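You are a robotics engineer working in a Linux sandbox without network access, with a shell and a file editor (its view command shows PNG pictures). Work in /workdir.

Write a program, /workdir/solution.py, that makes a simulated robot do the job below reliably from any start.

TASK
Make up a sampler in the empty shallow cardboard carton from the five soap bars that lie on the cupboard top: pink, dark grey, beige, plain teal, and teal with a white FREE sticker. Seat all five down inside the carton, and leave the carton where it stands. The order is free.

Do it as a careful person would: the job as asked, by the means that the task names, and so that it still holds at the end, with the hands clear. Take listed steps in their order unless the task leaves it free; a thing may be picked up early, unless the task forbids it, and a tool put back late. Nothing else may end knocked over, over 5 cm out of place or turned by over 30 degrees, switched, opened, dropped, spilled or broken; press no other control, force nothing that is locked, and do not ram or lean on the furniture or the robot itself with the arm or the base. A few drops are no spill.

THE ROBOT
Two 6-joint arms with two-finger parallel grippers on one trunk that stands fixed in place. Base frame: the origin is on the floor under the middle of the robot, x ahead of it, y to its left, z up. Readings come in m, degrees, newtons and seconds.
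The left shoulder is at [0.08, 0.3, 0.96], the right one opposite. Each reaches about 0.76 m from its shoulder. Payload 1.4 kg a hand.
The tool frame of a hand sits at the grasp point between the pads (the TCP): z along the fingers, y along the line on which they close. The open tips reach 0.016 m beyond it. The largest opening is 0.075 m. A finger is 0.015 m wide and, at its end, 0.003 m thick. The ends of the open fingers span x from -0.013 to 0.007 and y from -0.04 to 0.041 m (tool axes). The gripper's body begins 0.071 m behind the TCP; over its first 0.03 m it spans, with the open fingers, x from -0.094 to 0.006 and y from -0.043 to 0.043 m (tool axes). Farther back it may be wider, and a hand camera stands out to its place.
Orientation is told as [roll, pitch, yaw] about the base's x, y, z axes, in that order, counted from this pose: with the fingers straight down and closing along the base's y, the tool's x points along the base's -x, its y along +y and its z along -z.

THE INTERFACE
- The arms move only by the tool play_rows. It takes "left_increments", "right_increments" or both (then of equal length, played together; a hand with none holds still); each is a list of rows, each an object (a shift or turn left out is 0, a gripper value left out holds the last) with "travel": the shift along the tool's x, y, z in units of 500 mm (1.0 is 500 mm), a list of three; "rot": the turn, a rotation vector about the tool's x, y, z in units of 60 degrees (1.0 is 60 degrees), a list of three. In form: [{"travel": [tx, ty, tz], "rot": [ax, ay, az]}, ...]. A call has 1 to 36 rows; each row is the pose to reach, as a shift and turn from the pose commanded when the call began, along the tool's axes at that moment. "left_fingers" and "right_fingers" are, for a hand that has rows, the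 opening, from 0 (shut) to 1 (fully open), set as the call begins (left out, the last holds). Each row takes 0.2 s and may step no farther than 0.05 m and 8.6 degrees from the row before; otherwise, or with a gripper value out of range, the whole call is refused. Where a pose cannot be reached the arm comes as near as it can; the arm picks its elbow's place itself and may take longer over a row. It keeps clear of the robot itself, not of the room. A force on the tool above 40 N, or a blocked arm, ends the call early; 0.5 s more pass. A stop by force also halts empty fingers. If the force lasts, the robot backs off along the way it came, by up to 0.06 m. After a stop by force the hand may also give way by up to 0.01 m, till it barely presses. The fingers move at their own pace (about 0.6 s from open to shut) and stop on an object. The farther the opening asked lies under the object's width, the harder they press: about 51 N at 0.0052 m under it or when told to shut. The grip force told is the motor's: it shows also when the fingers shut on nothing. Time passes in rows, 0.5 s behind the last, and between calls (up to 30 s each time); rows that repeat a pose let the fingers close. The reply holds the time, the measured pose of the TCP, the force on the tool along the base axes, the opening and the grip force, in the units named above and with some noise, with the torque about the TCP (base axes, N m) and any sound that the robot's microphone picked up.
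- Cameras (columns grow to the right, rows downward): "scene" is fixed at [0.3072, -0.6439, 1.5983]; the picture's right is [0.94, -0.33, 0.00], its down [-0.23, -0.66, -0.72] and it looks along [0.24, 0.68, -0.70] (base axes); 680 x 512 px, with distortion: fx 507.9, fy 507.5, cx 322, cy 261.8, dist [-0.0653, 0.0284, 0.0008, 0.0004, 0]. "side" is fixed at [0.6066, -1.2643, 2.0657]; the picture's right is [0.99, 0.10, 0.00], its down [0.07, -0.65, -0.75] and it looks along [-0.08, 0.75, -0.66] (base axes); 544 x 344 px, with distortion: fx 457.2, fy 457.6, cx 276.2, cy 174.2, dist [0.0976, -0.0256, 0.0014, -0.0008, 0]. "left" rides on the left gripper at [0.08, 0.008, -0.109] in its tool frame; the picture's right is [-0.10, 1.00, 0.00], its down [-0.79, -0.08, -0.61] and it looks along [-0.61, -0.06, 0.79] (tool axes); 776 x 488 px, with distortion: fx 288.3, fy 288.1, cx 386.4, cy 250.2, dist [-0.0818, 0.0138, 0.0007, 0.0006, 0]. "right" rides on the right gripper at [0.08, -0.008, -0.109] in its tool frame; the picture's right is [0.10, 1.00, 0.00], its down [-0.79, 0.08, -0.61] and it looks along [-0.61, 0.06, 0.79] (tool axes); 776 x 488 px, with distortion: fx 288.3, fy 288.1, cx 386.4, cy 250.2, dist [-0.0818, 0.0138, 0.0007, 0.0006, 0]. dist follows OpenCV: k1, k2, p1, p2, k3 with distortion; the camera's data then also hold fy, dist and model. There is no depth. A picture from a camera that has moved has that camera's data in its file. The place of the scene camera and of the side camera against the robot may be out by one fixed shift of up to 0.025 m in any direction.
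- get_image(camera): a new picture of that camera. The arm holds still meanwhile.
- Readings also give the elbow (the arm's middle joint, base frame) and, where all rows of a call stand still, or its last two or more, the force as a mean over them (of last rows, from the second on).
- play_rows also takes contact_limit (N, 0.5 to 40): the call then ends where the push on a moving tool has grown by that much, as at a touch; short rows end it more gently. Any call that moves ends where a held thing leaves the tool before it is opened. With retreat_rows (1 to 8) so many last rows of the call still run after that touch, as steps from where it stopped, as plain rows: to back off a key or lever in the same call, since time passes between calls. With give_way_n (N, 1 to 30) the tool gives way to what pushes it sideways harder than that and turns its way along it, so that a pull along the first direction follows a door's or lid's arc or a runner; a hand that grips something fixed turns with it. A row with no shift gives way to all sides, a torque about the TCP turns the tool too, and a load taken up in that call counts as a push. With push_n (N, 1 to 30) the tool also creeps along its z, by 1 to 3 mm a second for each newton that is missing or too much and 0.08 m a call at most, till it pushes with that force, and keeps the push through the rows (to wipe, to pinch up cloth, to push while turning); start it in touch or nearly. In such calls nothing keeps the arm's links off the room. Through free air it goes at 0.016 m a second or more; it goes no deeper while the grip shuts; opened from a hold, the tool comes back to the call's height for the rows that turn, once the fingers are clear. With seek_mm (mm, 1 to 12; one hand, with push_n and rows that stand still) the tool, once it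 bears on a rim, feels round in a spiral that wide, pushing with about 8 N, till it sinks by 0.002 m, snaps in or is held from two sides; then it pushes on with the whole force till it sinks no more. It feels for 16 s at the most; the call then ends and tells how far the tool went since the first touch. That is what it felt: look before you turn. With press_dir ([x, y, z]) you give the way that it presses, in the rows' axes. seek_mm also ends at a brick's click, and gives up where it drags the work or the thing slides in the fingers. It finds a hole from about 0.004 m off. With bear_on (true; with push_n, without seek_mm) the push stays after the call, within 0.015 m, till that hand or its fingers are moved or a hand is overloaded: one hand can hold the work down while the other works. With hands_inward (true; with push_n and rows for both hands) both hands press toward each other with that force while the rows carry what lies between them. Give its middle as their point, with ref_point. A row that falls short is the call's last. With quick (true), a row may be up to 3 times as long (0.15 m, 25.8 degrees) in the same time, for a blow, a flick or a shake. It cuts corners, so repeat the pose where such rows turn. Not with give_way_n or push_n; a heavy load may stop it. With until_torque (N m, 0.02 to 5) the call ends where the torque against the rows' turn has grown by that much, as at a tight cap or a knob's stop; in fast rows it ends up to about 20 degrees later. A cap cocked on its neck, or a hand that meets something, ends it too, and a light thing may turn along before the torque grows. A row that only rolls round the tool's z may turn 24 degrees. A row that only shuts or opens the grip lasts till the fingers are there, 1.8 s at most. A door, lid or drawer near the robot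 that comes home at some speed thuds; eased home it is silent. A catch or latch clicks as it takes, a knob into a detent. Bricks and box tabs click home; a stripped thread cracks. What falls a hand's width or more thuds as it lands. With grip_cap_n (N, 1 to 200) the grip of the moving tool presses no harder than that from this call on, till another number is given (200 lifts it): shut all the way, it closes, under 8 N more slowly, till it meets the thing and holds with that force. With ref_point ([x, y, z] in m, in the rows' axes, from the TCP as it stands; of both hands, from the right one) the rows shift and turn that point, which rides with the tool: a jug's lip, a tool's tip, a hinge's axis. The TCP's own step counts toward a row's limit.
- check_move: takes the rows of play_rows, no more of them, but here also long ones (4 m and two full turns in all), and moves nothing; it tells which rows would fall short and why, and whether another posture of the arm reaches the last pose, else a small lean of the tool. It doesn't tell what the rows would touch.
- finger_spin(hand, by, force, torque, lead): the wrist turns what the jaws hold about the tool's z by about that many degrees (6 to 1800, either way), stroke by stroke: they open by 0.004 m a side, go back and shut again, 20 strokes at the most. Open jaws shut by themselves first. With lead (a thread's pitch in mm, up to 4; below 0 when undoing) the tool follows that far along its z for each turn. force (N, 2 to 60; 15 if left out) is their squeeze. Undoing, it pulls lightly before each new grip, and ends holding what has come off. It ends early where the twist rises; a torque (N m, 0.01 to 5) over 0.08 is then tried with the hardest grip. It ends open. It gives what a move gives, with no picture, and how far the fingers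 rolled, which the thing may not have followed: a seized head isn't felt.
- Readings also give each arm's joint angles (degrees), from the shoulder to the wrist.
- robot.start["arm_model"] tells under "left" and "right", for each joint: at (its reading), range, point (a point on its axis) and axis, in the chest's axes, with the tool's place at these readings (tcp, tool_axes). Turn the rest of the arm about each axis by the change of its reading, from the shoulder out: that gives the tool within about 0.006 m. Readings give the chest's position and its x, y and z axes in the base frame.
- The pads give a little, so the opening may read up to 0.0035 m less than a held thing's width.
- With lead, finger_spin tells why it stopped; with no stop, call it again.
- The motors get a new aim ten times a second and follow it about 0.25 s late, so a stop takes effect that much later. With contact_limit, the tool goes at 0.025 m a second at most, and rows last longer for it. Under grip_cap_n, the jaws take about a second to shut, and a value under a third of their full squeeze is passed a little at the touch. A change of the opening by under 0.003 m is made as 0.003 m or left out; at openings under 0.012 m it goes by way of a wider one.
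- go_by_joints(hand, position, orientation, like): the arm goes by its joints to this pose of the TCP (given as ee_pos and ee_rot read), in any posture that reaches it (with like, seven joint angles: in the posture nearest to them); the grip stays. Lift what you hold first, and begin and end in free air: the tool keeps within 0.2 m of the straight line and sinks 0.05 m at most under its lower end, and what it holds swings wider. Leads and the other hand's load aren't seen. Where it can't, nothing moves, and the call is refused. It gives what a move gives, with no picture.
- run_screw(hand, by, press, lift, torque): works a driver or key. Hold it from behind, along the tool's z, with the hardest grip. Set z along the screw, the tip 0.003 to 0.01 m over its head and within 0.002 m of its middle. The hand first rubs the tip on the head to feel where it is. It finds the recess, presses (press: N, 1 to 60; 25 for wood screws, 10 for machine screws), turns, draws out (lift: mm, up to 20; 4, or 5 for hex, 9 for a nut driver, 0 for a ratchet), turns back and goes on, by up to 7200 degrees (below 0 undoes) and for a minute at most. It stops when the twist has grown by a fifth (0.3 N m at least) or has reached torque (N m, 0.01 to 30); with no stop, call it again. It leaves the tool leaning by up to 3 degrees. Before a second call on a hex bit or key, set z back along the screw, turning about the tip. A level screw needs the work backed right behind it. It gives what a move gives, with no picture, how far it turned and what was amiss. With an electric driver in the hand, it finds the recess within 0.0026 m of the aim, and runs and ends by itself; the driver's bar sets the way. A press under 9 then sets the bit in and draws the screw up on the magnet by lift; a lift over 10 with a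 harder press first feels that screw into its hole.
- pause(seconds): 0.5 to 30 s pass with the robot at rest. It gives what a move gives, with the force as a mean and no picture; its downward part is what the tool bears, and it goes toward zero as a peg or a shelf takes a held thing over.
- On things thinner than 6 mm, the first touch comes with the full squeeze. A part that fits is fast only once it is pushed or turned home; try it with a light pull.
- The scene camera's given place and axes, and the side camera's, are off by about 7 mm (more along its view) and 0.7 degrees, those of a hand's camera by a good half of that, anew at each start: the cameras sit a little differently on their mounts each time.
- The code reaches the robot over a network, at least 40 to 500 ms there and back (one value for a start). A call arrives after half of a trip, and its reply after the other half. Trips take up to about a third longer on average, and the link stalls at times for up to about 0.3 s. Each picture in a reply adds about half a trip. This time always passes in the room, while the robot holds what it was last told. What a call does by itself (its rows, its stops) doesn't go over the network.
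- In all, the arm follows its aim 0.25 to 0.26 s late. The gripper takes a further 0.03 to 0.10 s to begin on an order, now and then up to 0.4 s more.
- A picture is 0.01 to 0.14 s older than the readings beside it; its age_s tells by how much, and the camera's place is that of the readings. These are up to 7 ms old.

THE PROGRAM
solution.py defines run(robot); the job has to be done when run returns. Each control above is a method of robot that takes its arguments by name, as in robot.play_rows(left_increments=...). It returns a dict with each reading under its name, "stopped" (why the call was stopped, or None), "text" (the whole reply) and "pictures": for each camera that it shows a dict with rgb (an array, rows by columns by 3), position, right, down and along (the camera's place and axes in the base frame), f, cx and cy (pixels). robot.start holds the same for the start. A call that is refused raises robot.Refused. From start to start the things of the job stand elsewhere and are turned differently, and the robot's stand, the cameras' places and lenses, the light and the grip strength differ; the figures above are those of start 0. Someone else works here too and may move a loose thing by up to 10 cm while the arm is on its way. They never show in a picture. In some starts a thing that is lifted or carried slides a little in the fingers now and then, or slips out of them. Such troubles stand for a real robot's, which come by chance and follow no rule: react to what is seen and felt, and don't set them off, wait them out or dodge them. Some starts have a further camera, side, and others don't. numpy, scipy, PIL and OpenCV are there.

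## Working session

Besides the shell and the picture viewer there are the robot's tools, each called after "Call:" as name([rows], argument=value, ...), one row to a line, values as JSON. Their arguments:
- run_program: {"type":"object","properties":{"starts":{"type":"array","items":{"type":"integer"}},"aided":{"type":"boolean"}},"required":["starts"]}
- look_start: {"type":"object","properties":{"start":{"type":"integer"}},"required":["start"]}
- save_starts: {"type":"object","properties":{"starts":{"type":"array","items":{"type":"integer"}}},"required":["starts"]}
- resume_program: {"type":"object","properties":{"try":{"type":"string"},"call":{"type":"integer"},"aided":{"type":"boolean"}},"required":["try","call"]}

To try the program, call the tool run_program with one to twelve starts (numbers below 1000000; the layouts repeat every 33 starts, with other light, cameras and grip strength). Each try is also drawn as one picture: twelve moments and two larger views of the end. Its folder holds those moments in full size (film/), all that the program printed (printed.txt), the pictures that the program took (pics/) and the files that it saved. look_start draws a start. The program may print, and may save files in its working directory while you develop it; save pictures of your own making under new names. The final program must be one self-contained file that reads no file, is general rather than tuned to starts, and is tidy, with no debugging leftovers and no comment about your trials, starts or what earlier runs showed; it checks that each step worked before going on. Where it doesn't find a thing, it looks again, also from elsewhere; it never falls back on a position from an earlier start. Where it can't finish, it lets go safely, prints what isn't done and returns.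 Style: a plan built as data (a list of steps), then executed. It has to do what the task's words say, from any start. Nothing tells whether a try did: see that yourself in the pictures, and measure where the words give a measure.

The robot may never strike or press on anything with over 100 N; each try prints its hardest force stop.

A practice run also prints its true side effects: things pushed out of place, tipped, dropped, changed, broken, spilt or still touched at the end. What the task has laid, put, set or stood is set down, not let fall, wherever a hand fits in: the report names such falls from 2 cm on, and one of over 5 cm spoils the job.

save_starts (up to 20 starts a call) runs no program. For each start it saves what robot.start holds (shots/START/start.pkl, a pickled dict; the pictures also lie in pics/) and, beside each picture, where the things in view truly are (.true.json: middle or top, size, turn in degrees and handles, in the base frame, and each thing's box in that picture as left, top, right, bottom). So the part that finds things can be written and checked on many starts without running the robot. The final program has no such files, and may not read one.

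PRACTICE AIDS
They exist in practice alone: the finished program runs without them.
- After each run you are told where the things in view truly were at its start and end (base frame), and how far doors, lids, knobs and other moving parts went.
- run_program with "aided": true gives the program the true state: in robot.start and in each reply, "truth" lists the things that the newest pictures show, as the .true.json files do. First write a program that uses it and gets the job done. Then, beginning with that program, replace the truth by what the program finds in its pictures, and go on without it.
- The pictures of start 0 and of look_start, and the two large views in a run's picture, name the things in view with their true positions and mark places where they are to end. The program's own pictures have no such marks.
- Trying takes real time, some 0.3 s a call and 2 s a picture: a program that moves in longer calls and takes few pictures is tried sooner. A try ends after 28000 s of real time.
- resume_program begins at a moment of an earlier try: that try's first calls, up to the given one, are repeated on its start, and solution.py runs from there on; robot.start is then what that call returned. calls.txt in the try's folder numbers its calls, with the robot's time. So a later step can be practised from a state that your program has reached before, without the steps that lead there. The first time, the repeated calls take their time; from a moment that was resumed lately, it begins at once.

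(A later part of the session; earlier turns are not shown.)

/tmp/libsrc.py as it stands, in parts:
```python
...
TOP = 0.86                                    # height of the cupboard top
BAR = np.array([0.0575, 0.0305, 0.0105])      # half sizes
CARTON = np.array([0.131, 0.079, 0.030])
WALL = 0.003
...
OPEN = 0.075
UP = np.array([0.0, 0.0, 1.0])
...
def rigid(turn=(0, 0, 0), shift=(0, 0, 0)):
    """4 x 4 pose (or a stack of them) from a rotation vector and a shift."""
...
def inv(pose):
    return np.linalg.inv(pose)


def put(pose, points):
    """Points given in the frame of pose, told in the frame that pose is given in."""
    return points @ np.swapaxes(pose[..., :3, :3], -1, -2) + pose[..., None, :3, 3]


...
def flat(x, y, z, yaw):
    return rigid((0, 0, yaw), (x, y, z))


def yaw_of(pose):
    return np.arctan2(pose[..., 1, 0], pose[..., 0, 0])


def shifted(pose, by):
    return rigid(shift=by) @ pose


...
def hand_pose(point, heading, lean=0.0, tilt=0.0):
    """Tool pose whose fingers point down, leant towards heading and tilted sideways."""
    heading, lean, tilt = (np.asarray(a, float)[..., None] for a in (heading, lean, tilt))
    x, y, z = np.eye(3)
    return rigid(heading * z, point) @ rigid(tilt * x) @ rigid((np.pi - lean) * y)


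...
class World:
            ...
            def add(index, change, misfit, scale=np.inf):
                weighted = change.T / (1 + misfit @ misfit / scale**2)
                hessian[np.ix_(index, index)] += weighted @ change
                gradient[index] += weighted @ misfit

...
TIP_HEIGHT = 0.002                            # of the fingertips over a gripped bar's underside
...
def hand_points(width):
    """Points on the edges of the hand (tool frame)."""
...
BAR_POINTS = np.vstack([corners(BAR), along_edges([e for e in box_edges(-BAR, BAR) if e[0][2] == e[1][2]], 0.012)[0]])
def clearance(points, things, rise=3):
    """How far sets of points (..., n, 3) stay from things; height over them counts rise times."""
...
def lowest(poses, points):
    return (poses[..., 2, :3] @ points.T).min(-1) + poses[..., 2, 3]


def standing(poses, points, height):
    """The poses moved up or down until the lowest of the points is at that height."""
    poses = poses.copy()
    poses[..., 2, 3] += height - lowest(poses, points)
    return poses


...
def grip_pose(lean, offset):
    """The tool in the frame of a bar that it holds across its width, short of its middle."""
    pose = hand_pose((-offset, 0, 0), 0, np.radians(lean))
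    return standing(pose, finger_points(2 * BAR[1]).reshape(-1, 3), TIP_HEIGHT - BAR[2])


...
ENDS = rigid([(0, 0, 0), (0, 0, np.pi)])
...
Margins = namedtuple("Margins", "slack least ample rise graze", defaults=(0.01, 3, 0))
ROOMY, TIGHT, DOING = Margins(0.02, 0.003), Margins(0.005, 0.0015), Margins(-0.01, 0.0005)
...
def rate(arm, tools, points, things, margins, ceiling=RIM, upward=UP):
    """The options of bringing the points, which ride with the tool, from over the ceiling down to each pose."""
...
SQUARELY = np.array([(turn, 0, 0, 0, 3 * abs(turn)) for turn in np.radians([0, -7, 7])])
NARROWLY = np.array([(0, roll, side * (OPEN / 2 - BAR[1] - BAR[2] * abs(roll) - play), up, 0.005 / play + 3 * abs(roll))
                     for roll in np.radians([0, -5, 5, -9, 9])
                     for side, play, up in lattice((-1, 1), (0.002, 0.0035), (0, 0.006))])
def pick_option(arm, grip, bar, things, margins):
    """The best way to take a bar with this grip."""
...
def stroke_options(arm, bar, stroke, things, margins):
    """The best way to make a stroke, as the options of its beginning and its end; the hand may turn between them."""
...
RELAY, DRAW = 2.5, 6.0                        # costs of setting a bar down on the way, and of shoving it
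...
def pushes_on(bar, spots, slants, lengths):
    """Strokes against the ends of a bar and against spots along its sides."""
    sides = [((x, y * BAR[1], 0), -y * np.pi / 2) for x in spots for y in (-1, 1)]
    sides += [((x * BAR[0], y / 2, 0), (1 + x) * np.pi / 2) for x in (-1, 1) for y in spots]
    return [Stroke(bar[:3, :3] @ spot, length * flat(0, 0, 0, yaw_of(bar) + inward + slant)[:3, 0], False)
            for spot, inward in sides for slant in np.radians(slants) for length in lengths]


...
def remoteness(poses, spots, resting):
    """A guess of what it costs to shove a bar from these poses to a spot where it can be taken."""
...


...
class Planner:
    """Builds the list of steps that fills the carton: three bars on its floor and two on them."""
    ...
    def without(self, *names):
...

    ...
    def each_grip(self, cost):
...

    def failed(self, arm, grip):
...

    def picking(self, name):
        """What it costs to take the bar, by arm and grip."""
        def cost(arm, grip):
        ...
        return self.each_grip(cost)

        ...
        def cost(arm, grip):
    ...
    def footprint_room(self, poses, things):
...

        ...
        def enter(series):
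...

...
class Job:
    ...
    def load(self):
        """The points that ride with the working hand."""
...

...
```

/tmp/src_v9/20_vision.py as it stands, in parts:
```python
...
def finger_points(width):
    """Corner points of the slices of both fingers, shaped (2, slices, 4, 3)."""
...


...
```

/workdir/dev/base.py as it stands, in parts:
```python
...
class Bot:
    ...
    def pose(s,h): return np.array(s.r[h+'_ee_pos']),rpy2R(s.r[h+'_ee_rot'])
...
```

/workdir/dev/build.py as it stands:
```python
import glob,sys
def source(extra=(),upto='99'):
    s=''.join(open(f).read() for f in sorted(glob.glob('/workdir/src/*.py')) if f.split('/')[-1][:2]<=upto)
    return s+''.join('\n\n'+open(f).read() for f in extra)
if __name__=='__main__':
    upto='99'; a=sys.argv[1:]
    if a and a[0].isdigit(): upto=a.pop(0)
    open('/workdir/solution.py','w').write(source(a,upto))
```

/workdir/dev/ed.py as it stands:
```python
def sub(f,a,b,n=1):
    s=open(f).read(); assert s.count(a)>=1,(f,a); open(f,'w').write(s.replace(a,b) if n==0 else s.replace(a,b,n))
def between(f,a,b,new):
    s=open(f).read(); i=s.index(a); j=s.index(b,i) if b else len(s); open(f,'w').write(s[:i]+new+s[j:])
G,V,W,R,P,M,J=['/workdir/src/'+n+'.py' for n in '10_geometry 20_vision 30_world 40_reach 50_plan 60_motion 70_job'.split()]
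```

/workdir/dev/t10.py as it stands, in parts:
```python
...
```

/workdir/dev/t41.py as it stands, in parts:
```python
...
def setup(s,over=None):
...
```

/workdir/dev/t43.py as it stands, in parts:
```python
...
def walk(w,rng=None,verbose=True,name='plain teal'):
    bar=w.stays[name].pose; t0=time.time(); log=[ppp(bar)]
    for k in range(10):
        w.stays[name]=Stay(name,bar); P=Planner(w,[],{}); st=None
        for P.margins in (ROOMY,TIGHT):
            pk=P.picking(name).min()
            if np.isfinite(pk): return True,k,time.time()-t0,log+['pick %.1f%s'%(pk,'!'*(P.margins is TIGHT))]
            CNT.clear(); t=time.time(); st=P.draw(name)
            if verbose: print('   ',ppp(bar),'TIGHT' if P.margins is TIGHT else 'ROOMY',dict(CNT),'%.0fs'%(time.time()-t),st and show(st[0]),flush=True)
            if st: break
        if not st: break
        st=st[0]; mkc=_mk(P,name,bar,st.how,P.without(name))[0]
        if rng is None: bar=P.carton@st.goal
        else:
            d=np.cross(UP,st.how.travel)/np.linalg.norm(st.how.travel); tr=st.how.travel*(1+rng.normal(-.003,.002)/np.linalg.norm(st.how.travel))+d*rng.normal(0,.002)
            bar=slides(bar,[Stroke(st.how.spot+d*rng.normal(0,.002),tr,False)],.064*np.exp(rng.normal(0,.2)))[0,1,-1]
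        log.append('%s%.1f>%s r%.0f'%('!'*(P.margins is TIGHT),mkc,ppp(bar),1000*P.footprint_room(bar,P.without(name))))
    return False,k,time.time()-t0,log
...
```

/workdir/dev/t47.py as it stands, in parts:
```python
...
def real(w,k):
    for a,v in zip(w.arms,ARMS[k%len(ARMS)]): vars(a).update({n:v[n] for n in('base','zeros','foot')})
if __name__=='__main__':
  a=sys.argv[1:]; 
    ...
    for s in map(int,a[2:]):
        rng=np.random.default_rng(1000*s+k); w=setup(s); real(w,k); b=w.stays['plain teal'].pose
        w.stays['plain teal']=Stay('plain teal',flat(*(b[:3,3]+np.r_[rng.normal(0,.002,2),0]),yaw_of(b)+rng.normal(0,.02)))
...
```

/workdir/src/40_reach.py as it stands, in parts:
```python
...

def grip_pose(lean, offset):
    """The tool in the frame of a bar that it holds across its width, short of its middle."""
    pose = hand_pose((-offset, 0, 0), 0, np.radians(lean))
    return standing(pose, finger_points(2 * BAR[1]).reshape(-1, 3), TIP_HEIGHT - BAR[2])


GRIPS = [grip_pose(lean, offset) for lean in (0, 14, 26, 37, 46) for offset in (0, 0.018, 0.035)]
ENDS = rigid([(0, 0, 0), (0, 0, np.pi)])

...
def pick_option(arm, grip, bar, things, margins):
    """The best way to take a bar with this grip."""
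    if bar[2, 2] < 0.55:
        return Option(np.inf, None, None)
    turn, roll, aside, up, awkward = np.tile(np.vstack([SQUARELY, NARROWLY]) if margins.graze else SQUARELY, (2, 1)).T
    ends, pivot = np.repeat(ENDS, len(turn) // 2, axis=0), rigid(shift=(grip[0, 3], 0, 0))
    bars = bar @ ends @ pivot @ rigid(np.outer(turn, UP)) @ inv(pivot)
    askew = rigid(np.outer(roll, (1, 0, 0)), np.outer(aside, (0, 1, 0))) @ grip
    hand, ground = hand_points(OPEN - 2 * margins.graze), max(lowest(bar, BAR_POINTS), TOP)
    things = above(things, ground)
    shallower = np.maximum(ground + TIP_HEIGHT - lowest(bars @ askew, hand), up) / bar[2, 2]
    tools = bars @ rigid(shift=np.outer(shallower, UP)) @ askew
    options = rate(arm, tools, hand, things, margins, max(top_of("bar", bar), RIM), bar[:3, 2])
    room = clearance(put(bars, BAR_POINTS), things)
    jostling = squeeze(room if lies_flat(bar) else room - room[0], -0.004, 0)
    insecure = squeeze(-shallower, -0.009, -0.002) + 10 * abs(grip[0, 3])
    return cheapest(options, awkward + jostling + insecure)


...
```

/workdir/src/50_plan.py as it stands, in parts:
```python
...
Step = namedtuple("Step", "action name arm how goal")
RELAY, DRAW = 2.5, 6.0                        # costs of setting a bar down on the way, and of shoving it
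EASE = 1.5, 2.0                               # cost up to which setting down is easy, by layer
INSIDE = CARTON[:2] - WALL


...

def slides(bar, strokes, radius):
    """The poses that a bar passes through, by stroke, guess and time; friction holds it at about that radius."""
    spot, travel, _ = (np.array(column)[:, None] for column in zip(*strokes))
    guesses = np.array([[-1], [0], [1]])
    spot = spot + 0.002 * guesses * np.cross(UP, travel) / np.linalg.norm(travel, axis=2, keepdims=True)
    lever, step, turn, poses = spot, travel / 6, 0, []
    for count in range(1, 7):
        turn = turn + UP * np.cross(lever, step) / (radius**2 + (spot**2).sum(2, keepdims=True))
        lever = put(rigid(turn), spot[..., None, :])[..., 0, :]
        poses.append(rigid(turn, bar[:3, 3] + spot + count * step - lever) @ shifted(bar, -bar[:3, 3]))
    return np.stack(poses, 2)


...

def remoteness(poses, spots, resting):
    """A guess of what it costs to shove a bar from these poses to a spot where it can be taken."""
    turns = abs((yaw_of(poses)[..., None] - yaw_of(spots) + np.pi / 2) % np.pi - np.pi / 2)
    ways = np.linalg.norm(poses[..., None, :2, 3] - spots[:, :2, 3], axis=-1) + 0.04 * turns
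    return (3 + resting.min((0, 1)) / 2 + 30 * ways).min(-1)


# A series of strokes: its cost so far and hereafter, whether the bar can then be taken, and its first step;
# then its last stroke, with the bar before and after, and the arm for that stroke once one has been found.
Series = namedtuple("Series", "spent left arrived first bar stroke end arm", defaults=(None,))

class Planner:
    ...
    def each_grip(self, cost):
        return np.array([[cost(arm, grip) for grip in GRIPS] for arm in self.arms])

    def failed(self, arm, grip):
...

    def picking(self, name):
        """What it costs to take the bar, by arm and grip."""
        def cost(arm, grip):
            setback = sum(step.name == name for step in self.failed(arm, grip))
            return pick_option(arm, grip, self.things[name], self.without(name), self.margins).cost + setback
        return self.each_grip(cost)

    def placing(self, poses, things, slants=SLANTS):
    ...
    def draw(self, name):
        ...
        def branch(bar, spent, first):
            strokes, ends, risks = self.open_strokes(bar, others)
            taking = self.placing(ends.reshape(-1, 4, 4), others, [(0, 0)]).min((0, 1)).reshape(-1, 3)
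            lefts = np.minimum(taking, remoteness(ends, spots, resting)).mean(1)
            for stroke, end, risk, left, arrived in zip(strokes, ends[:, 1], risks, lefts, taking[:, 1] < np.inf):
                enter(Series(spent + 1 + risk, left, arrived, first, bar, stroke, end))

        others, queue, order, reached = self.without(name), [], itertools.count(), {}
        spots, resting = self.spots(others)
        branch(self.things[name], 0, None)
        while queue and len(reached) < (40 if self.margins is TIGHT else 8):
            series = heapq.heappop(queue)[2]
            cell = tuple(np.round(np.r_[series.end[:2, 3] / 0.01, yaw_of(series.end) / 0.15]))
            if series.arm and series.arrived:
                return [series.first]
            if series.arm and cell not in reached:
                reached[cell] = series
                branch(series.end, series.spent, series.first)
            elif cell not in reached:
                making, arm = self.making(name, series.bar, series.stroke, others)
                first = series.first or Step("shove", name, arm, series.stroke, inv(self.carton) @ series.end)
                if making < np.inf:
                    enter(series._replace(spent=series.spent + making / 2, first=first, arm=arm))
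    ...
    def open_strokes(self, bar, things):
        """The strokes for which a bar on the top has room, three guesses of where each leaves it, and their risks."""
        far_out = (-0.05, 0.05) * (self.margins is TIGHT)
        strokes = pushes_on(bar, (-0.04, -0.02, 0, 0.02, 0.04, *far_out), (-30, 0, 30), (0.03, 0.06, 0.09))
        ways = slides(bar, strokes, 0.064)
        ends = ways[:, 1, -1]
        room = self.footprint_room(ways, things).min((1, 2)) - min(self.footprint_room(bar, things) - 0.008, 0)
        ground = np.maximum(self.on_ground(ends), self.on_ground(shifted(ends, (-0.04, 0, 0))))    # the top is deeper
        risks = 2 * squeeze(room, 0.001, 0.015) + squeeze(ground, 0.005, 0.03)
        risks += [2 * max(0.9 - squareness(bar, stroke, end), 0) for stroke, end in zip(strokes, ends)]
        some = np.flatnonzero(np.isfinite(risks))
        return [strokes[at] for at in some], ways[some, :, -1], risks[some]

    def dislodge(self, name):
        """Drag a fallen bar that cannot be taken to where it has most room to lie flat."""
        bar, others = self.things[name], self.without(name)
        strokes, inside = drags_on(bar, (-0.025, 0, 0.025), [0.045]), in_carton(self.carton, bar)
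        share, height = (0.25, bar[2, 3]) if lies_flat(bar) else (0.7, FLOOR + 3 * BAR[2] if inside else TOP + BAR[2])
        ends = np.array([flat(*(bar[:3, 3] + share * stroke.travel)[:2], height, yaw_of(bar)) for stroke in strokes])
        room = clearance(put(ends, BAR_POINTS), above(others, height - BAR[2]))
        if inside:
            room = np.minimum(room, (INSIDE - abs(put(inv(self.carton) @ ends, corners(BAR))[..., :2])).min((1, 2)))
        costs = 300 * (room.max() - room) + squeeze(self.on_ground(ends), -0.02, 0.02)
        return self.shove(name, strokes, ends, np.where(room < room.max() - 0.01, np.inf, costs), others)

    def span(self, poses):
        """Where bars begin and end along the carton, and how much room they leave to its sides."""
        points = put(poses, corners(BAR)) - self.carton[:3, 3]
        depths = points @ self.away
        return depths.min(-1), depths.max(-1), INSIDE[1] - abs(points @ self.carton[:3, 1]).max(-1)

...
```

```bash
cd /workdir/dev; cat > t53.py <<'EOF'
from t47 import *
w=setup(31); P=Planner(w,[],{}); others=P.without('plain teal'); arm=w.arms[0]; hand=hand_points(OPEN); tips=finger_points(2*BAR[1])
def family(offs,turns,rolls,leans,hs,play=.0025,cam=.004):
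    G=[];K=[]
    for off,turn,roll,lean,h in itertools.product(offs,turns,rolls,leans,hs):
        g=rigid(shift=(-off,0,0))@rigid(np.radians(turn)*UP)@rigid((np.radians(roll),0,0))@hand_pose((0,0,0),0,np.radians(lean))
        g=standing(g,tips.reshape(-1,3),h-BAR[2])
        if max(lowest(g,t.reshape(-1,3)) for t in tips)>BAR[2]-.007 or lowest(g,hand[hand[:,2]<-.05])<cam-BAR[2]: continue
        ys=np.arange(-.008,.0081,.0005); gs=shifted(g,np.outer(ys,(0,1,0))); c=clearance(put(gs,hand),{'b':np.eye(4)})
        if c.max()<play: continue
        g=gs[c.argmax()]
        G+=[e@g for e in ENDS]; K+=[(off,turn,roll,lean,h,round(c.max()*1000,1))]*2
    return np.array(G),K
if __name__=='__main__':
  F={'now':family((0,.018,.035),(-7,0,7),(0,),(26,37,46),(.002,)),
   'o45':family((.045,),(-7,0,7),(0,),(37,46),(.002,)),
   'o52':family((.052,),(-7,0,7),(0,),(37,46),(.002,)),
   'o45l50h7':family((.045,),(-7,0,7),(0,),(46,50),(.002,.007)),
   'o52l50h7':family((.052,),(-7,0,7),(0,),(46,50),(.002,.007)),
   'o52l50h7t14':family((.052,),(-14,-7,0,7,14),(0,),(46,50),(.002,.007)),
   'o52l50h7t14r6':family((.052,),(-14,-7,0,7,14),(-6,0,6),(46,50),(.002,.007)),
   'o52l53h10t20':family((.052,),(-20,-14,-7,0,7,14,20),(0,),(46,50,53),(.002,.007,.010)),
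   }
  for nm,(G,K) in F.items():
    print(nm,len(G)); ys=np.arange(.12,.055,-.01); print('   ',*['%9.0f'%(y*1000) for y in ys])
    for x in np.arange(.74,.69,-.01):
        row=[]
        for y in ys:
            ok=[]
            for yaw in range(105,175,5):
                bar=flat(x,y,TOP+BAR[2],np.radians(yaw))
                if clearance(put(bar,BAR_POINTS),others)>0 and np.isfinite(rate(arm,bar@G,hand,others,Margins(.02,.003)).cost.min()): ok.append(yaw)
            row.append('%5d-%d'%(ok[0],ok[-1]) if ok else '        .')
        print('%.0f'%(x*1000),*row,flush=True)
EOF
time python3 t53.py; grep -n "def finger_points" -B8 -A16 ../src/20_vision.py
```

```text
now 54
          120       110       100        90        80        70        60
740         .         .         .         .         .         .         .
730         .         .         .         .         .         .         .
720   145-160   145-150         .         .         .         .         .
710   135-160   140-150         .         .         .         .         .
700   130-160   130-150   130-130         .         .         .         .
690   125-155   125-140   125-125         .         .         .         .
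o45 12
          120       110       100        90        80        70        60
740         .         .         .         .         .         .         .
730   145-160   145-150         .         .         .         .         .
720   140-160   140-155   140-150         .         .         .         .
710   130-160   135-155   135-140         .         .         .         .
700   125-160   130-145   130-140         .         .         .         .
690   125-155   125-145   125-135         .         .         .         .
o52 12
          120       110       100        90        80        70        60
740   150-165   150-155         .         .         .         .         .
730   140-165   140-155   145-145         .         .         .         .
720   135-165   135-155   135-150   135-140         .         .         .
710   130-165   130-155   130-145   130-130         .         .         .
700   125-160   125-150   125-140   125-130         .         .         .
690   120-160   120-150   120-140   120-130         .         .         .
o45l50h7 24
          120       110       100        90        80        70        60
740   140-165   140-155   145-145         .         .         .         .
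730   135-165   135-155   135-150         .         .         .         .
720   130-165   130-155   130-150   130-140         .         .         .
710   125-165   125-155   125-145   125-135         .         .         .
700   120-160   120-150   120-140   125-125         .         .         .
690   120-160   120-150   120-135   120-125         .         .         .
o52l50h7 24
          120       110       100        90        80        70        60
740   135-165   140-160   140-150         .         .         .         .
730   130-165   135-160   135-155   135-145         .         .         .
720   130-165   130-160   130-150   130-140   130-130         .         .
710   125-165   125-155   125-145   125-135         .         .         .
700   120-160   120-150   120-140   120-130         .         .         .
690   115-160   115-150   115-140   115-130   115-115         .         .
o52l50h7t14 40
          120       110       100        90        80        70        60
740   130-170   135-160   135-155   135-135         .         .         .
730   125-170   125-165   130-155   130-145         .         .         .
720   125-170   125-160   125-150   125-140   125-130         .         .
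710   120-165   120-155   120-145   120-135   120-125         .         .
700   115-165   115-155   115-145   115-135   115-115         .         .
690   110-165   110-155   110-145   110-135   110-115         .         .
o52l50h7t14r6 120
          120       110       100        90        80        70        60
740   125-170   125-170   130-170   130-150         .         .         .
730   120-170   120-165   120-160   125-145   125-135         .         .
720   115-170   115-165   120-155   120-145   120-130         .         .
710   115-170   115-160   115-145   115-135   115-125         .         .
700   110-165   110-155   110-145   110-135   110-120         .         .
690   105-165   105-155   105-145   105-135   105-120         .         .
o52l53h10t20 84
          120       110       100        90        80        70        60
740   130-170   130-165   130-160   130-150         .         .         .
730   120-170   125-165   125-160   125-145   125-135         .         .
720   120-170   120-165   120-155   120-145   120-130         .         .
710   115-165   115-160   115-150   115-135   115-125         .         .
700   110-165   110-155   110-150   110-140   110-115         .         .
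690   105-165   105-155   105-150   105-140   105-115   170-170   170-170
112-        origin = put(inv(pose), eye[None])[0]
113-        ray = put(inv(pose), points) - origin + 1e-9
114-        near, far = (-half - origin) / ray, (half - origin) / ray
115-        enter, leave = np.minimum(near, far).max(-1), np.maximum(near, far).min(-1)
116-        clear &= (enter > leave) | (enter > 1) | (leave < 0)
117-    return clear
118-
119-
120:def finger_points(width):
121-    """Corner points of the slices of both fingers, shaped (2, slices, 4, 3)."""
122-    one = np.array([[(x, width / 2 + y, z) for x in (back, FINGER_EDGE) for y in (0, thick)]
123-                    for z, back, thick in FINGER])
124-    return np.array([one, one * (1, -1, 1)])
125-
126-
127-def along_edges(edges, spacing):
128-    """Points and unit tangents along straight edges."""
129-    points, tangents = [], []
130-    for a, b in edges:
131-        length = np.linalg.norm(b - a)
132-        count = max(2, int(length / spacing))
133-        points.append(a + np.outer((np.arange(count) + 0.5) / count, b - a))
134-        tangents.append(np.tile((b - a) / length, (count, 1)))
135-    return np.vstack(points), np.vstack(tangents)
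136-
real	0m3.290s
user	0m3.305s
sys	0m0.058s
```

```bash
cd /workdir/dev; cat > t54.py <<'EOF'
from lib import *
D=pickle.load(open('cache/shoves.pkl','rb'))
def sim(b0,spot,travel,radius,mu,lost,n=6,edge=0.0):
    c=lambda v:v[0]+1j*v[1]
    sp=spot@b0[:3,:3]; tr=travel@b0[:3,:3]; ax=np.argmax(abs(sp)/BAR); inward=-np.sign(sp[ax])*(1,1j)[ax]; half=BAR[1-ax]
    sp,tr=c(sp),c(tr); L=abs(tr); u=tr/L; sp=sp+ 1j*inward*((u*lost)/inward).imag; step=u*(L-lost)/n; mid,turn=0,1
    for k in range(n):
        lever=(sp+k*step-mid)/(turn*inward); v=step/(turn*inward); sw=1j*lever/radius; dot=lambda a,b:(a*np.conj(b)).real
        f=v-sw*dot(sw,v)/(1+abs(sw)**2); f=1+1j*np.clip(f.imag/max(f.real,1e-9),-mu,mu)
        f*=max(v.real,0)/(1+sw.real*dot(sw,f))*(abs(lever.imag)<half+edge)
        mid+=f*turn*inward; turn*=np.exp(1j*dot(sw,f)/radius)
    return np.array([mid.real*1000,mid.imag*1000,np.degrees(np.angle(turn))])
R=[]
for o in D:
    b0,b1=o['b0'],o['b1']; T=o['tools']; low=lowest(T,hand_points(0.0))-TOP; k=np.flatnonzero(low<.019)
    if not len(k): continue
    z=T[k[len(k)//2]][:3,2]; sp=o['spot']@b0[:3,:3]; ax=np.argmax(abs(sp)/BAR); n=-b0[:3,ax]*np.sign(sp[ax])
    if abs(abs(sp[ax])-BAR[ax])>.003: continue
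    sl=np.degrees(np.arctan2(np.cross(n,o['travel'])[2],n@o['travel'])); d=inv(b0)@b1
    R.append(dict(o,true=np.r_[d[:2,3]*1000,np.degrees(yaw_of(d))],lean=np.degrees(np.arccos(-z[2])),zn=z@n,sl=sl,sp=sp,h=np.median(low[k])))
print(len(R))
res=[]
for rad,mu,lost in itertools.product((.035,.045,.055,.064,.075),(0,.1,.2,.3,.45,.7,5),(0,.003,.006,.009)):
    E=np.array([sim(r['b0'],r['spot'],r['travel'],rad,mu,lost)-r['true'] for r in R]); e=np.linalg.norm(E*(1,1,.7),axis=1)
    res.append((e.mean(),np.median(e),rad,mu,lost))
for r in sorted(res)[:8]+[x for x in res if x[2:]==(.064,5,0)]: print(r)
_,_,rad,mu,lost=sorted(res)[0]; seen=set()
for r in R:
    key=(r['run'],tuple(np.round(r['sp'][:2]*200)),round(r['sl']/10),tuple(np.round(r['b0'][:2,3]*200)))
    if key in seen: continue
    seen.add(key)
    print('%-12s'%r['run'],'spot %3.0f %3.0f'%tuple(r['sp'][:2]*1000),'sl %3.0f L%3.0f'%(r['sl'],np.linalg.norm(r['travel'])*1000),'h%2.0f zn %5.2f l%2.0f'%(r['h']*1000,r['zn'],r['lean']),'pred %4.0f %4.0f %4.0f'%tuple(sim(r['b0'],r['spot'],r['travel'],rad,mu,lost)),'true %4.0f %4.0f %4.0f'%tuple(r['true']))
EOF
python3 t54.py
```

```text
94
(np.float64(11.575338841381386), np.float64(8.795421642974567), 0.055, 0.2, 0.009)
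(np.float64(11.70219272240507), np.float64(7.478338347447485), 0.055, 0.1, 0.009)
(np.float64(11.794542703294503), np.float64(7.832369759401522), 0.064, 0.1, 0.009)
(np.float64(11.801759937003224), np.float64(8.536896071382328), 0.064, 0.2, 0.009)
(np.float64(11.8788866571246), np.float64(9.288597160586006), 0.055, 0.3, 0.009)
(np.float64(11.958426848140963), np.float64(7.523845271886331), 0.055, 0, 0.009)
(np.float64(12.11864710301205), np.float64(9.24520877337063), 0.064, 0.3, 0.009)
(np.float64(12.209407185113035), np.float64(8.062646944196125), 0.064, 0, 0.009)
(np.float64(18.877940483597804), np.float64(16.877698748718437), 0.064, 5, 0)
030_start22  spot -39 -31 sl  30 L 89 h10 zn -0.73 l58 pred   -1   22  -23 true   -3   19  -24
030_start22  spot  -0  30 sl -30 L 89 h 9 zn  0.14 l60 pred   -5  -59   21 true    2  -56   29
030_start22  spot -39 -30 sl  30 L 90 h13 zn -0.43 l52 pred   -1   23  -23 true  -19   26  -27
030_start22  spot  20  30 sl -29 L 29 h 9 zn  0.44 l59 pred   -4  -17   -2 true  -10  -25   -2
030_start22  spot -19 -30 sl  30 L 29 h12 zn -0.06 l44 pred   -2   13   -8 true   -3   11   -8
030_start22  spot  19  30 sl -30 L 30 h 8 zn  0.21 l59 pred   -4  -18   -2 true   -8  -19   -3
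030_start55  spot -39 -31 sl  30 L 89 h12 zn -0.73 l58 pred   -1   22  -23 true  -22   31  -32
030_start55  spot  19  30 sl -30 L 89 h10 zn  0.03 l59 pred  -15  -69    3 true  -32  -70    1
031_start66  spot -39  30 sl  -0 L 89 h13 zn -0.80 l54 pred   13  -49   37 true   12  -58   34
031_start68  spot -19 -30 sl   1 L 89 h11 zn -0.69 l45 pred   11   69  -26 true    8   66  -25
031_start68  spot   0 -30 sl  -0 L 29 h 8 zn -0.10 l30 pred    0   20    0 true    0   23   -2
031_start69  spot  56  20 sl   0 L 89 h 9 zn  0.03 l37 pred  -72  -17   18 true  -20  -57    0
031_start70  spot   1 -30 sl  -0 L 89 h 9 zn -0.43 l26 pred   -0   80    1 true   -0   91    1
031_start70  spot  39 -30 sl   0 L 59 h 8 zn -0.42 l25 pred   -8   33   23 true  -13   41   29
031_start70  spot -20  30 sl   0 L 89 h12 zn -0.65 l54 pred   12  -69   26 true    5  -80   20
031_start71  spot  19  30 sl  -0 L 90 h 9 zn -0.44 l26 pred  -12  -70  -26 true   -9  -89  -17
031_start71  spot  40 -30 sl   0 L 89 h12 zn -0.74 l48 pred  -13   49   37 true  -10   63   34
031_start77  spot -39 -30 sl   0 L 60 h14 zn -0.27 l43 pred    8   33  -23 true    9   30  -19
031_start81  spot  21  30 sl  -0 L 60 h10 zn -0.31 l35 pred   -8  -44  -16 true   -8  -38  -20
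031_start82  spot  19 -29 sl  -0 L 89 h11 zn -0.13 l35 pred  -11   69   26 true  -12   67   28
031_start85  spot -39  31 sl   0 L 60 h 7 zn -0.26 l15 pred    9  -34   23 true -104   15    2
031_start85  spot  39  31 sl   0 L 60 h10 zn -0.35 l44 pred   -9  -33  -23 true   -8  -33  -29
031_start85  spot -57  10 sl   0 L 59 h 6 zn -0.00 l 0 pred   49   -5   -6 true   59   -3   -3
031_start90  spot -20 -30 sl -30 L 89 h14 zn -0.84 l57 pred   16   69    1 true   29   66   -2
031_start90  spot -39 -30 sl  -0 L 59 h10 zn -0.57 l39 pred    9   33  -23 true    5   30  -22
032_start107 spot -57 -10 sl -32 L 29 h 8 zn -0.82 l55 pred   15   -2    7 true   10   -4    4
032_start108 spot -40  29 sl   0 L 59 h 9 zn -0.32 l38 pred    8  -33   23 true   10  -35   30
032_start112 spot -20  29 sl   0 L 89 h12 zn -0.66 l54 pred   11  -69   26 true    7  -73   26
032_start113 spot  39 -30 sl -30 L 59 h11 zn -0.58 l36 pred    1   21   21 true   15   33   25
032_start119 spot  40 -30 sl  -0 L 59 h10 zn -0.51 l31 pred   -8   33   23 true   -8   33   29
032_start122 spot -40  30 sl   0 L 59 h11 zn -0.50 l31 pred    8  -33   23 true   11  -32   28
032_start99  spot -39  30 sl   0 L 89 h14 zn -0.81 l54 pred   13  -50   37 true   13  -55   33
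033_start132 spot -39  30 sl  -0 L 89 h14 zn -0.80 l54 pred   13  -49   37 true   10  -59   29
033_start135 spot  56  20 sl  -0 L 89 h 9 zn  0.02 l36 pred  -71  -17   18 true  -68  -11   23
033_start136 spot -20 -30 sl  -0 L 89 h 7 zn -0.33 l31 pred   12   69  -26 true   22   72  -36
033_start136 spot  39 -30 sl   0 L 59 h 9 zn -0.44 l26 pred   -8   33   23 true  -14   45   30
033_start136 spot -20  30 sl   0 L 89 h14 zn -0.65 l54 pred   12  -69   26 true    5  -76   19
033_start140 spot -57 -10 sl -31 L 29 h 9 zn -0.81 l55 pred   15   -2    7 true   11   -3    5
033_start146 spot  39 -30 sl -30 L 59 h11 zn -0.58 l35 pred    1   21   21 true   12   31   25
034_start165 spot -39  30 sl  -0 L 89 h14 zn -0.81 l54 pred   13  -49   37 true   10  -56   28
034_start165 spot  40 -29 sl  -0 L 90 h 7 zn  0.75 l52 pred  -13   49   38 true  -16   49   46
034_start168 spot  56  20 sl  -0 L 89 h 9 zn  0.01 l36 pred  -71  -16   18 true  -65  -14   23
034_start169 spot  39 -30 sl   0 L 59 h11 zn -0.44 l26 pred   -8   33   23 true  -15   49   32
034_start169 spot -20  30 sl   0 L 89 h15 zn -0.65 l54 pred   12  -69   26 true    7  -76   22
034_start181 spot  -1 -30 sl  -0 L 89 h13 zn -0.12 l31 pred    1   80   -1 true   -2   86   -2
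034_start187 spot -39 -31 sl  30 L 89 h14 zn -0.72 l60 pred   -1   22  -23 true  -20   29  -26
034_start187 spot  20  30 sl -30 L 89 h10 zn  0.10 l60 pred  -16  -69    3 true  -29  -70   -2
034_start198 spot -39  30 sl   0 L 89 h14 zn -0.80 l54 pred   13  -50   37 true   10  -61   28
034_start198 spot  39 -30 sl   0 L 60 h 8 zn  0.72 l47 pred   -8   33   23 true   -7   33   31
037_start29  spot  -1 -30 sl  -0 L 90 h15 zn -0.62 l55 pred    1   81   -1 true   -9   71    7
037_start29  spot  -1 -30 sl   0 L 89 h14 zn -0.49 l42 pred    1   80   -1 true   -3   71   -1
037_start31  spot  39  30 sl  31 L 29 h11 zn  0.45 l48 pred    1   -9   -9 true   -2  -10  -10
037_start31  spot  39 -30 sl -30 L 90 h12 zn -0.50 l60 pred    1   23   23 true    1   11   10
037_start31  spot  49  30 sl  31 L 29 h 7 zn  0.15 l47 pred    1   -7   -8 true    1    1   -0
037_start31  spot  49  30 sl  31 L 29 h 6 zn  0.24 l47 pred    1   -7   -8 true   -0   -0   -1
037_start57  spot -39 -31 sl   0 L 89 h16 zn -0.72 l50 pred   13   50  -37 true    5   44  -38
037_start62  spot  -0 -30 sl  -0 L 90 h15 zn -0.49 l53 pred    0   81   -1 true  -18   79   18
037_start62  spot  -0 -30 sl  -0 L 90 h13 zn -0.46 l37 pred    0   81   -0 true   -1   81   -7
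037_start64  spot  39  30 sl  31 L 29 h10 zn  0.35 l47 pred    1   -9   -9 true   -2  -13  -14
037_start64  spot  39 -30 sl -30 L 90 h11 zn -0.53 l59 pred    1   22   23 true    6   20   20
037_start64  spot  39  31 sl  29 L 29 h10 zn  0.28 l48 pred    1  -10   -9 true   -0  -10  -10
037_start64  spot  39 -30 sl -30 L 89 h 9 zn -0.31 l59 pred    1   22   23 true    3   21   23
037_start64  spot  50  30 sl  31 L 29 h 8 zn  0.01 l44 pred    1   -5   -6 true    0    0   -0
037_start74  spot -20  30 sl  30 L 29 h11 zn -0.06 l50 pred    4  -17    2 true    3  -24    8
037_start95  spot  -0 -30 sl   0 L 90 h17 zn -0.56 l55 pred    0   81   -1 true  -15   56   17
037_start95  spot -57  21 sl  30 L 89 h 7 zn  0.24 l38 pred   32    1  -22 true   27   -2  -18
037_start95  spot  -0 -30 sl   0 L 59 h14 zn -0.45 l46 pred   -0   50   -0 true   -0   37   -1
037_start97  spot  39  30 sl  31 L 29 h 7 zn  0.36 l47 pred    1   -9   -9 true  -49   15    2
037_start97  spot  50 -30 sl -29 L 29 h10 zn -0.54 l51 pred    1    7    8 true   -1    5    7
```

```bash
cd /workdir/dev; cp -r ../src /tmp/src_v9b; cat > t55.py <<'EOF'
from t53 import *
import heapq
def slides2(bar,strokes,radius,mu=.18):
    def dot(a,b): return (a*b.conj()).real
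    spot,travel=(np.array(c)@bar[:3,:2]@(1,1j) for c in list(zip(*strokes))[:2])
    end=abs(spot.real)/BAR[0]>abs(spot.imag)/BAR[1]
    inward=-np.where(end,np.sign(spot.real),1j*np.sign(spot.imag)); half=np.where(end,BAR[1],BAR[0])
    step=travel*(1-.006/abs(travel))/6; mid,turn=0,1; out=[]
    for k in range(6):
        lever,v=(spot+k*step-mid)/(turn*inward),step/(turn*inward); sw=1j*lever/radius
        f=v-sw*dot(sw,v)/(1+abs(sw)**2); f=1+1j*np.clip(f.imag/np.maximum(f.real,1e-9),-mu,mu)
        f*=np.maximum(v.real,0)/(1+sw.real*dot(sw,f))*(abs(lever.imag)<half)
        mid=mid+f*turn*inward; turn=turn*np.exp(1j*dot(sw,f)/radius)
        out.append(bar@rigid(np.outer(np.angle(turn),UP),np.c_[mid.real,mid.imag,0*half]))
    return np.stack(out,1)
if __name__=='__main__':
  k=int(sys.argv[1])
  if k>=0: real(w,k); P=Planner(w,[],{}); arm=w.arms[0]
  FAM={'now':family((0,.018,.035),(-7,0,7),(0,),(26,37,46),(.002,))[0],'t7':family((.05,),(-7,0,7),(0,),(46,51),(.002,.008))[0],'t14':family((.05,),(-14,-7,0,7,14),(0,),(46,51),(.002,.008))[0],'t14r6':family((.05,),(-14,-7,0,7,14),(-6,0,6),(46,51),(.002,.008))[0]}
  P.margins=TIGHT; b0=P.things['plain teal']; Q=[(0,0,b0,[])]; seen=set(); n=0; done=set(); t0=time.time()
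  while Q and time.time()-t0<270:
    d,_,bar,path=heapq.heappop(Q)
    if path:
        cell=tuple(np.round(np.r_[bar[:2,3]/.006,yaw_of(bar)/.09]))
        if cell in seen: continue
        pb,st=path[-1]; c=stroke_options(arm,pb,st,others,TIGHT)[0].cost
        if np.isinf(c): continue
        seen.add(cell)
    for nm,G in FAM.items():
        if nm not in done and np.isfinite(rate(arm,bar@G,hand,others,Margins(.01,.003)).cost.min()):
            done.add(nm); print(k,nm,len(seen),'%.0fs'%(time.time()-t0),*['%s s%s t%s'%(ppp(b),(s.spot@b[:3,:2]*1000).round(),(s.travel@b[:3,:2]*1000).round()) for b,s in path],ppp(bar),flush=True)
    if len(done)==4: break
    S=pushes_on(bar,(-.04,-.02,0,.02,.04),(-30,0,30),(.025,.045,.07)); W=slides2(bar,S,.058); room=P.footprint_room(W,others).min(1)
    for s,e,r in zip(S,W[:,-1],room):
        if r>0.002 and e[0,3]<.76 and e[1,3]>.06: n+=1; heapq.heappush(Q,(len(path)+1+150*max(.1-e[1,3],0)+50*max(e[0,3]-.72,0)+3*abs(yaw_of(e)%np.pi-2.35),n,e,path+[(bar,s)]))
  print(k,'end',len(seen),sorted([(round(c[0]*6),round(c[1]*6),round(np.degrees(c[2]*.09)%180)) for c in seen],key=lambda c:-c[1])[:25])
EOF
python3 t55.py -1 > /tmp/a.txt & python3 t55.py 3; wait; cat /tmp/a.txt
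```

```text
3 t14 3 7s (723,79|113) s[20. 30.] t[ 12. -22.] (735,86|107) s[ 40. -30.] t[22. 39.] (716,82|123)
3 t14r6 3 7s (723,79|113) s[20. 30.] t[ 12. -22.] (735,86|107) s[ 40. -30.] t[22. 39.] (716,82|123)
3 t7 40 114s (723,79|113) s[20. 30.] t[ 12. -22.] (735,86|107) s[ 40. -30.] t[22. 39.] (716,82|123) s[40. 31.] t[ 22. -39.] (732,93|107) s[ 40. -31.] t[35. 61.] (708,87|128)
3 end 106 [(720, 102, 113), (744, 102, 103), (738, 102, 103), (762, 102, 98), (720, 102, 108), (714, 102, 108), (720, 102, 119), (726, 102, 108), (726, 102, 119), (732, 102, 98), (726, 102, 113), (696, 96, 124), (714, 96, 119), (732, 96, 113), (702, 96, 113), (756, 96, 93), (690, 96, 124), (738, 96, 108), (726, 96, 103), (744, 96, 98), (726, 96, 113), (732, 96, 98), (714, 96, 113), (732, 96, 108), (720, 96, 113)]
-1 t14 1 3s (723,79|113) s[ 40. -30.] t[13. 22.] (713,76|121)
-1 t14r6 1 3s (723,79|113) s[ 40. -30.] t[13. 22.] (713,76|121)
-1 t7 16 53s (723,79|113) s[40. 30.] t[ 22. -39.] (740,88|97) s[ 40. -31.] t[35. 61.] (715,86|118) s[20. 31.] t[ 22. -39.] (738,100|105) s[ 40. -30.] t[35. 61.] (713,95|126)
-1 end 97 [(726, 102, 124), (720, 102, 113), (714, 102, 113), (738, 102, 103), (708, 102, 108), (720, 102, 108), (714, 102, 108), (720, 102, 119), (714, 102, 129), (732, 102, 124), (726, 102, 119), (732, 102, 98), (738, 102, 108), (708, 102, 113), (726, 102, 113), (714, 96, 119), (738, 96, 98), (750, 96, 108), (756, 96, 93), (714, 96, 129), (726, 96, 103), (714, 96, 103), (726, 96, 113), (720, 96, 103), (714, 96, 113)]
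```

```bash
cd /workdir/dev; cat > e1.py <<'EOF'
from ed import *
between(P,'def slides(','def remoteness(','''def side_of(bar, spot):
    """The way into a bar at a spot on its outline, as a complex number in its plane, and half that side's length."""
    x, y = np.moveaxis(spot @ bar[:3, :2] / BAR[:2], -1, 0)
    return np.where(abs(x) > abs(y), -np.sign(x), -1j * np.sign(y)), np.where(abs(x) > abs(y), BAR[1], BAR[0])


def slides(bar, strokes, radius):
    """The poses that a bar passes through, by stroke, guess and time; friction holds it at about that radius."""
    spot, travel, _ = (np.array(column)[:, None] for column in zip(*strokes))
    inward, half = side_of(bar, spot)
    spot, step = (vector @ bar[:3, :2] @ (1, 1j) for vector in (spot, travel / 6))
    spot, middle, turn, poses = spot + 0.002j * inward * (-1, 0, 1), 0, 1, []
    for count in range(6):
        lever, way = (spot + count * step - middle) / (turn * inward), step / (turn * inward)
        force = way - 1j * lever * (lever.conj() * way).imag / (radius**2 + abs(lever)**2)
        force = 1 + 1j * np.clip(force.imag / np.maximum(force.real, 1e-9), -GRAB, GRAB)
        spin = (lever.conj() * force).imag / radius**2
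        size = np.maximum(way.real, 0) * (abs(lever.imag) < half) / (1 - lever.imag * spin)
        middle, turn = middle + size * force * turn * inward, turn * np.exp(1j * size * spin)
        poses.append(bar @ rigid(np.angle(turn)[..., None] * UP, np.dstack([middle.real, middle.imag, 0 * size])))
    return np.stack(poses, 2)


def squareness(bar, stroke, end):
    """Cosine of the angle at which a stroke meets the side of the bar, at its beginning or at its end."""
    ways = [stroke.travel @ pose[:3, :2] @ (1, 1j) / side_of(bar, stroke.spot)[0] for pose in (bar, end)]
    return np.cos(np.angle(ways)).min()


''')
sub(P,"INSIDE = CARTON[:2] - WALL\n","GRAB = 0.2                                    # friction of a pushing finger on a bar\nINSIDE = CARTON[:2] - WALL\n")
sub(P,"ways = slides(bar, strokes, 0.064)","ways = slides(bar, strokes, 0.06)")
# strained grips
sub(R,'''def grip_pose(lean, offset):''','''def grip_pose(lean, offset, height=TIP_HEIGHT):''')
sub(R,'''TIP_HEIGHT - BAR[2])


GRIPS = [grip_pose(lean, offset) for lean in (0, 14, 26, 37, 46) for offset in (0, 0.018, 0.035)]
''','''height - BAR[2])


def strained(grip):
    """Whether a grip holds a bar by its very end, which is only for want of reach."""
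    return abs(grip[0, 3]) > 0.045


GRIPS = [grip_pose(lean, offset) for lean in (0, 14, 26, 37, 46) for offset in (0, 0.018, 0.035)]
GRIPS += [grip_pose(46, 0.05), grip_pose(51, 0.05, 0.008)]
''')
sub(R,'''    turn, roll, aside, up, awkward = np.tile(np.vstack([SQUARELY, NARROWLY]) if margins.graze else SQUARELY, (2, 1)).T
''','''    ways = [SQUARELY] + [2 * SQUARELY] * int(strained(grip)) + [NARROWLY] * bool(margins.graze)
    turn, roll, aside, up, awkward = np.vstack(2 * ways).T
''')
sub(P,'''        return np.array([[cost(arm, grip) for grip in GRIPS] for arm in self.arms])
''','''        extras = [(np.inf if self.margins is ROOMY else STRAIN) if strained(grip) else 0 for grip in GRIPS]
        return np.array([[cost(arm, grip) + extra for grip, extra in zip(GRIPS, extras)] for arm in self.arms])
''')
sub(P,"RELAY, DRAW = 2.5, 6.0                        # costs of setting a bar down on the way, and of shoving it\n",
      "RELAY, DRAW = 2.5, 6.0                        # costs of setting a bar down on the way, and of shoving it\nSTRAIN = 2.0                                  # cost of holding it by its very end\n")
sub(P,'''    def picking(self, name):
        """What it costs to take the bar, by arm and grip."""
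        def cost(arm, grip):
            setback = sum(step.name == name for step in self.failed(arm, grip))
            return pick_option(arm, grip, self.things[name], self.without(name), self.margins).cost + setback
        return self.each_grip(cost)
''','''    def picking(self, name, bar=None):
        """What it costs to take a bar where it lies, or from another pose, by arm and grip."""
        def cost(arm, grip):
            setback = sum(step.name == name for step in self.failed(arm, grip))
            return pick_option(arm, grip, bar, self.without(name), self.margins).cost + setback

        bar = self.things[name] if bar is None else bar
        return self.each_grip(cost)
''')
sub(P,'''            if series.arm and series.arrived:
''','''            if series.arm and self.picking(name, series.end).min() < np.inf:
''')
sub(P,'''            for stroke, end, risk, left, arrived in zip(strokes, ends[:, 1], risks, lefts, taking[:, 1] < np.inf):
                enter(Series(spent + 1 + risk, left, arrived, first, bar, stroke, end))
''','''            for stroke, end, risk, left in zip(strokes, ends[:, 1], risks, lefts):
                enter(Series(spent + 1 + risk, left, first, bar, stroke, end))
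''')
sub(P,'''# A series of strokes: its cost so far and hereafter, whether the bar can then be taken, and its first step;
# then its last stroke, with the bar before and after, and the arm for that stroke once one has been found.
Series = namedtuple("Series", "spent left arrived first bar stroke end arm", defaults=(None,))''','''# A series of strokes: its cost so far and hereafter, and its first step; then its last stroke, with the bar
# before and after, and the arm for that stroke once one has been found.
Series = namedtuple("Series", "spent left first bar stroke end arm", defaults=(None,))''')
EOF
python3 e1.py; sed -i 's/^GN=\(.*\)$/GN=\1+[(46,50),(51,50)]/' logx.py t10.py; grep -n "^GN" logx.py t10.py; cat lib.py | head -40
sed -i 's/,\.064\*np.exp/,.06*np.exp/' t43.py
(timeout 550 python3 t47.py 0 4 31 > /tmp/a.txt &  timeout 550 python3 t47.py 4 8 31 > /tmp/b.txt; wait); cat /tmp/a.txt /tmp/b.txt
```

```text
logx.py:9:GN=[(l,o) for l in (0,14,26,37,46) for o in (0,18,35)]+[(46,50),(51,50)]
t10.py:2:GN=[(l,o) for l in (0,14,26,37,46) for o in (0,18,35)]+[(46,50),(51,50)]
import build
open('/tmp/libsrc.py','w').write(build.source())
exec(compile(build.source(),'/tmp/libsrc.py','exec'))
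import pickle,time,sys
np.set_printoptions(precision=2,suppress=True,linewidth=200)
def truth_poses(tr):
    bars=[t for t in tr if t['name']=='soap bar']; k=dict(zip(NAMES[:4],bars))
    for t in tr:
        if t['name']=='soap carton': k['carton']=t
        if t['name']=='stickered soap bar': k['stickered teal']=t
    return {n:flat(*t['centre'][:2],TOP+(CARTON if n=='carton' else BAR)[2],np.radians(t['yaw'])) for n,t in k.items()}
def perr(a,b):
    return np.r_[(a[:3,3]-b[:3,3])*1000,(np.degrees(yaw_of(a)-yaw_of(b))+90)%180-90]
import json,glob
def layout(s):
    out={}
    for f in sorted(glob.glob(f'/workdir/shots/{s}/pics/*.true.json'),key=lambda f:'scene' not in f):
        for t in json.load(open(f))['things']: out[(t['name'],tuple(t['centre']))]=t
    T=list(out.values()); bars=[t for t in T if t['name']=='soap bar']
    right=[t for t in bars if t['centre'][1]<0]; left=sorted([t for t in bars if t['centre'][1]>0],key=lambda t:t['centre'][0])
    k={'dark grey':right[0]}; k.update(zip(('pink','beige','plain teal'),left))
    for t in T:
        if t['name']=='soap carton': k['carton']=t
        if t['name']=='stickered soap bar': k['stickered teal']=t
    return {n:flat(*t['centre'][:2],TOP+(CARTON if n=='carton' else BAR)[2],np.radians(t['yaw'])) for n,t in k.items()}
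ST0=pickle.load(open('/workdir/shots/0/start.pkl','rb'))
def ideal(): return [Arm(h,ST0) for h in('left','right')]

def others_of(s):
    out={}
    for f in glob.glob(f'/workdir/shots/{s}/pics/*.true.json'):
        for t in json.load(open(f))['things']: out[t['name']]=t
    return np.array(out['kitchen scale']['centre'][:2])
def fake_clutter(c):
    taken=(abs(PLAN-c)<(.115,.09)).all(2)|(abs(PLAN-c-(.202,.16))<(.02,.033)).all(2)
    k=Clutter.__new__(Clutter); k.distances=(cv2.distanceTransform(np.uint8(~taken),cv2.DIST_L2,5)-1)*CELL
    return {k:rigid(shift=(TOP+CARTON[2])*UP)}
31 0 ok   3 80s (725,80|113) !1.1>(735,86|105) r47 !2.2>(721,85|116) r30 !1.6>(711,81|129) r15 pick 4.3!
31 1 ok   1 25s (725,80|113) !1.8>(711,76|124) r14 pick 4.8!
31 2 ok   4 128s (726,80|115) !1.1>(734,86|104) r47 !2.4>(708,81|129) r15 !2.5>(721,93|113) r34 !1.8>(709,90|125) r19 pick 3.2!
31 3 ok   2 65s (724,81|113) !1.0>(739,90|106) r50 !2.4>(713,84|129) r17 pick 3.9!
31 4 ok   1 22s (727,81|113) !2.1>(714,77|124) r17 pick 5.1!
31 5 ok   2 80s (720,79|112) !1.0>(733,86|101) r49 !2.3>(710,83|125) r19 pick 3.3!
31 6 ok   1 30s (724,81|112) !1.8>(708,77|120) r18 pick 4.3!
31 7 ok   3 82s (724,82|112) !2.0>(710,78|119) r21 !1.6>(718,85|111) r32 !1.9>(712,83|125) r20 pick 3.8!
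```

```bash
cd /workdir/dev; python3 build.py logx.py
```

```text
(no output)
```

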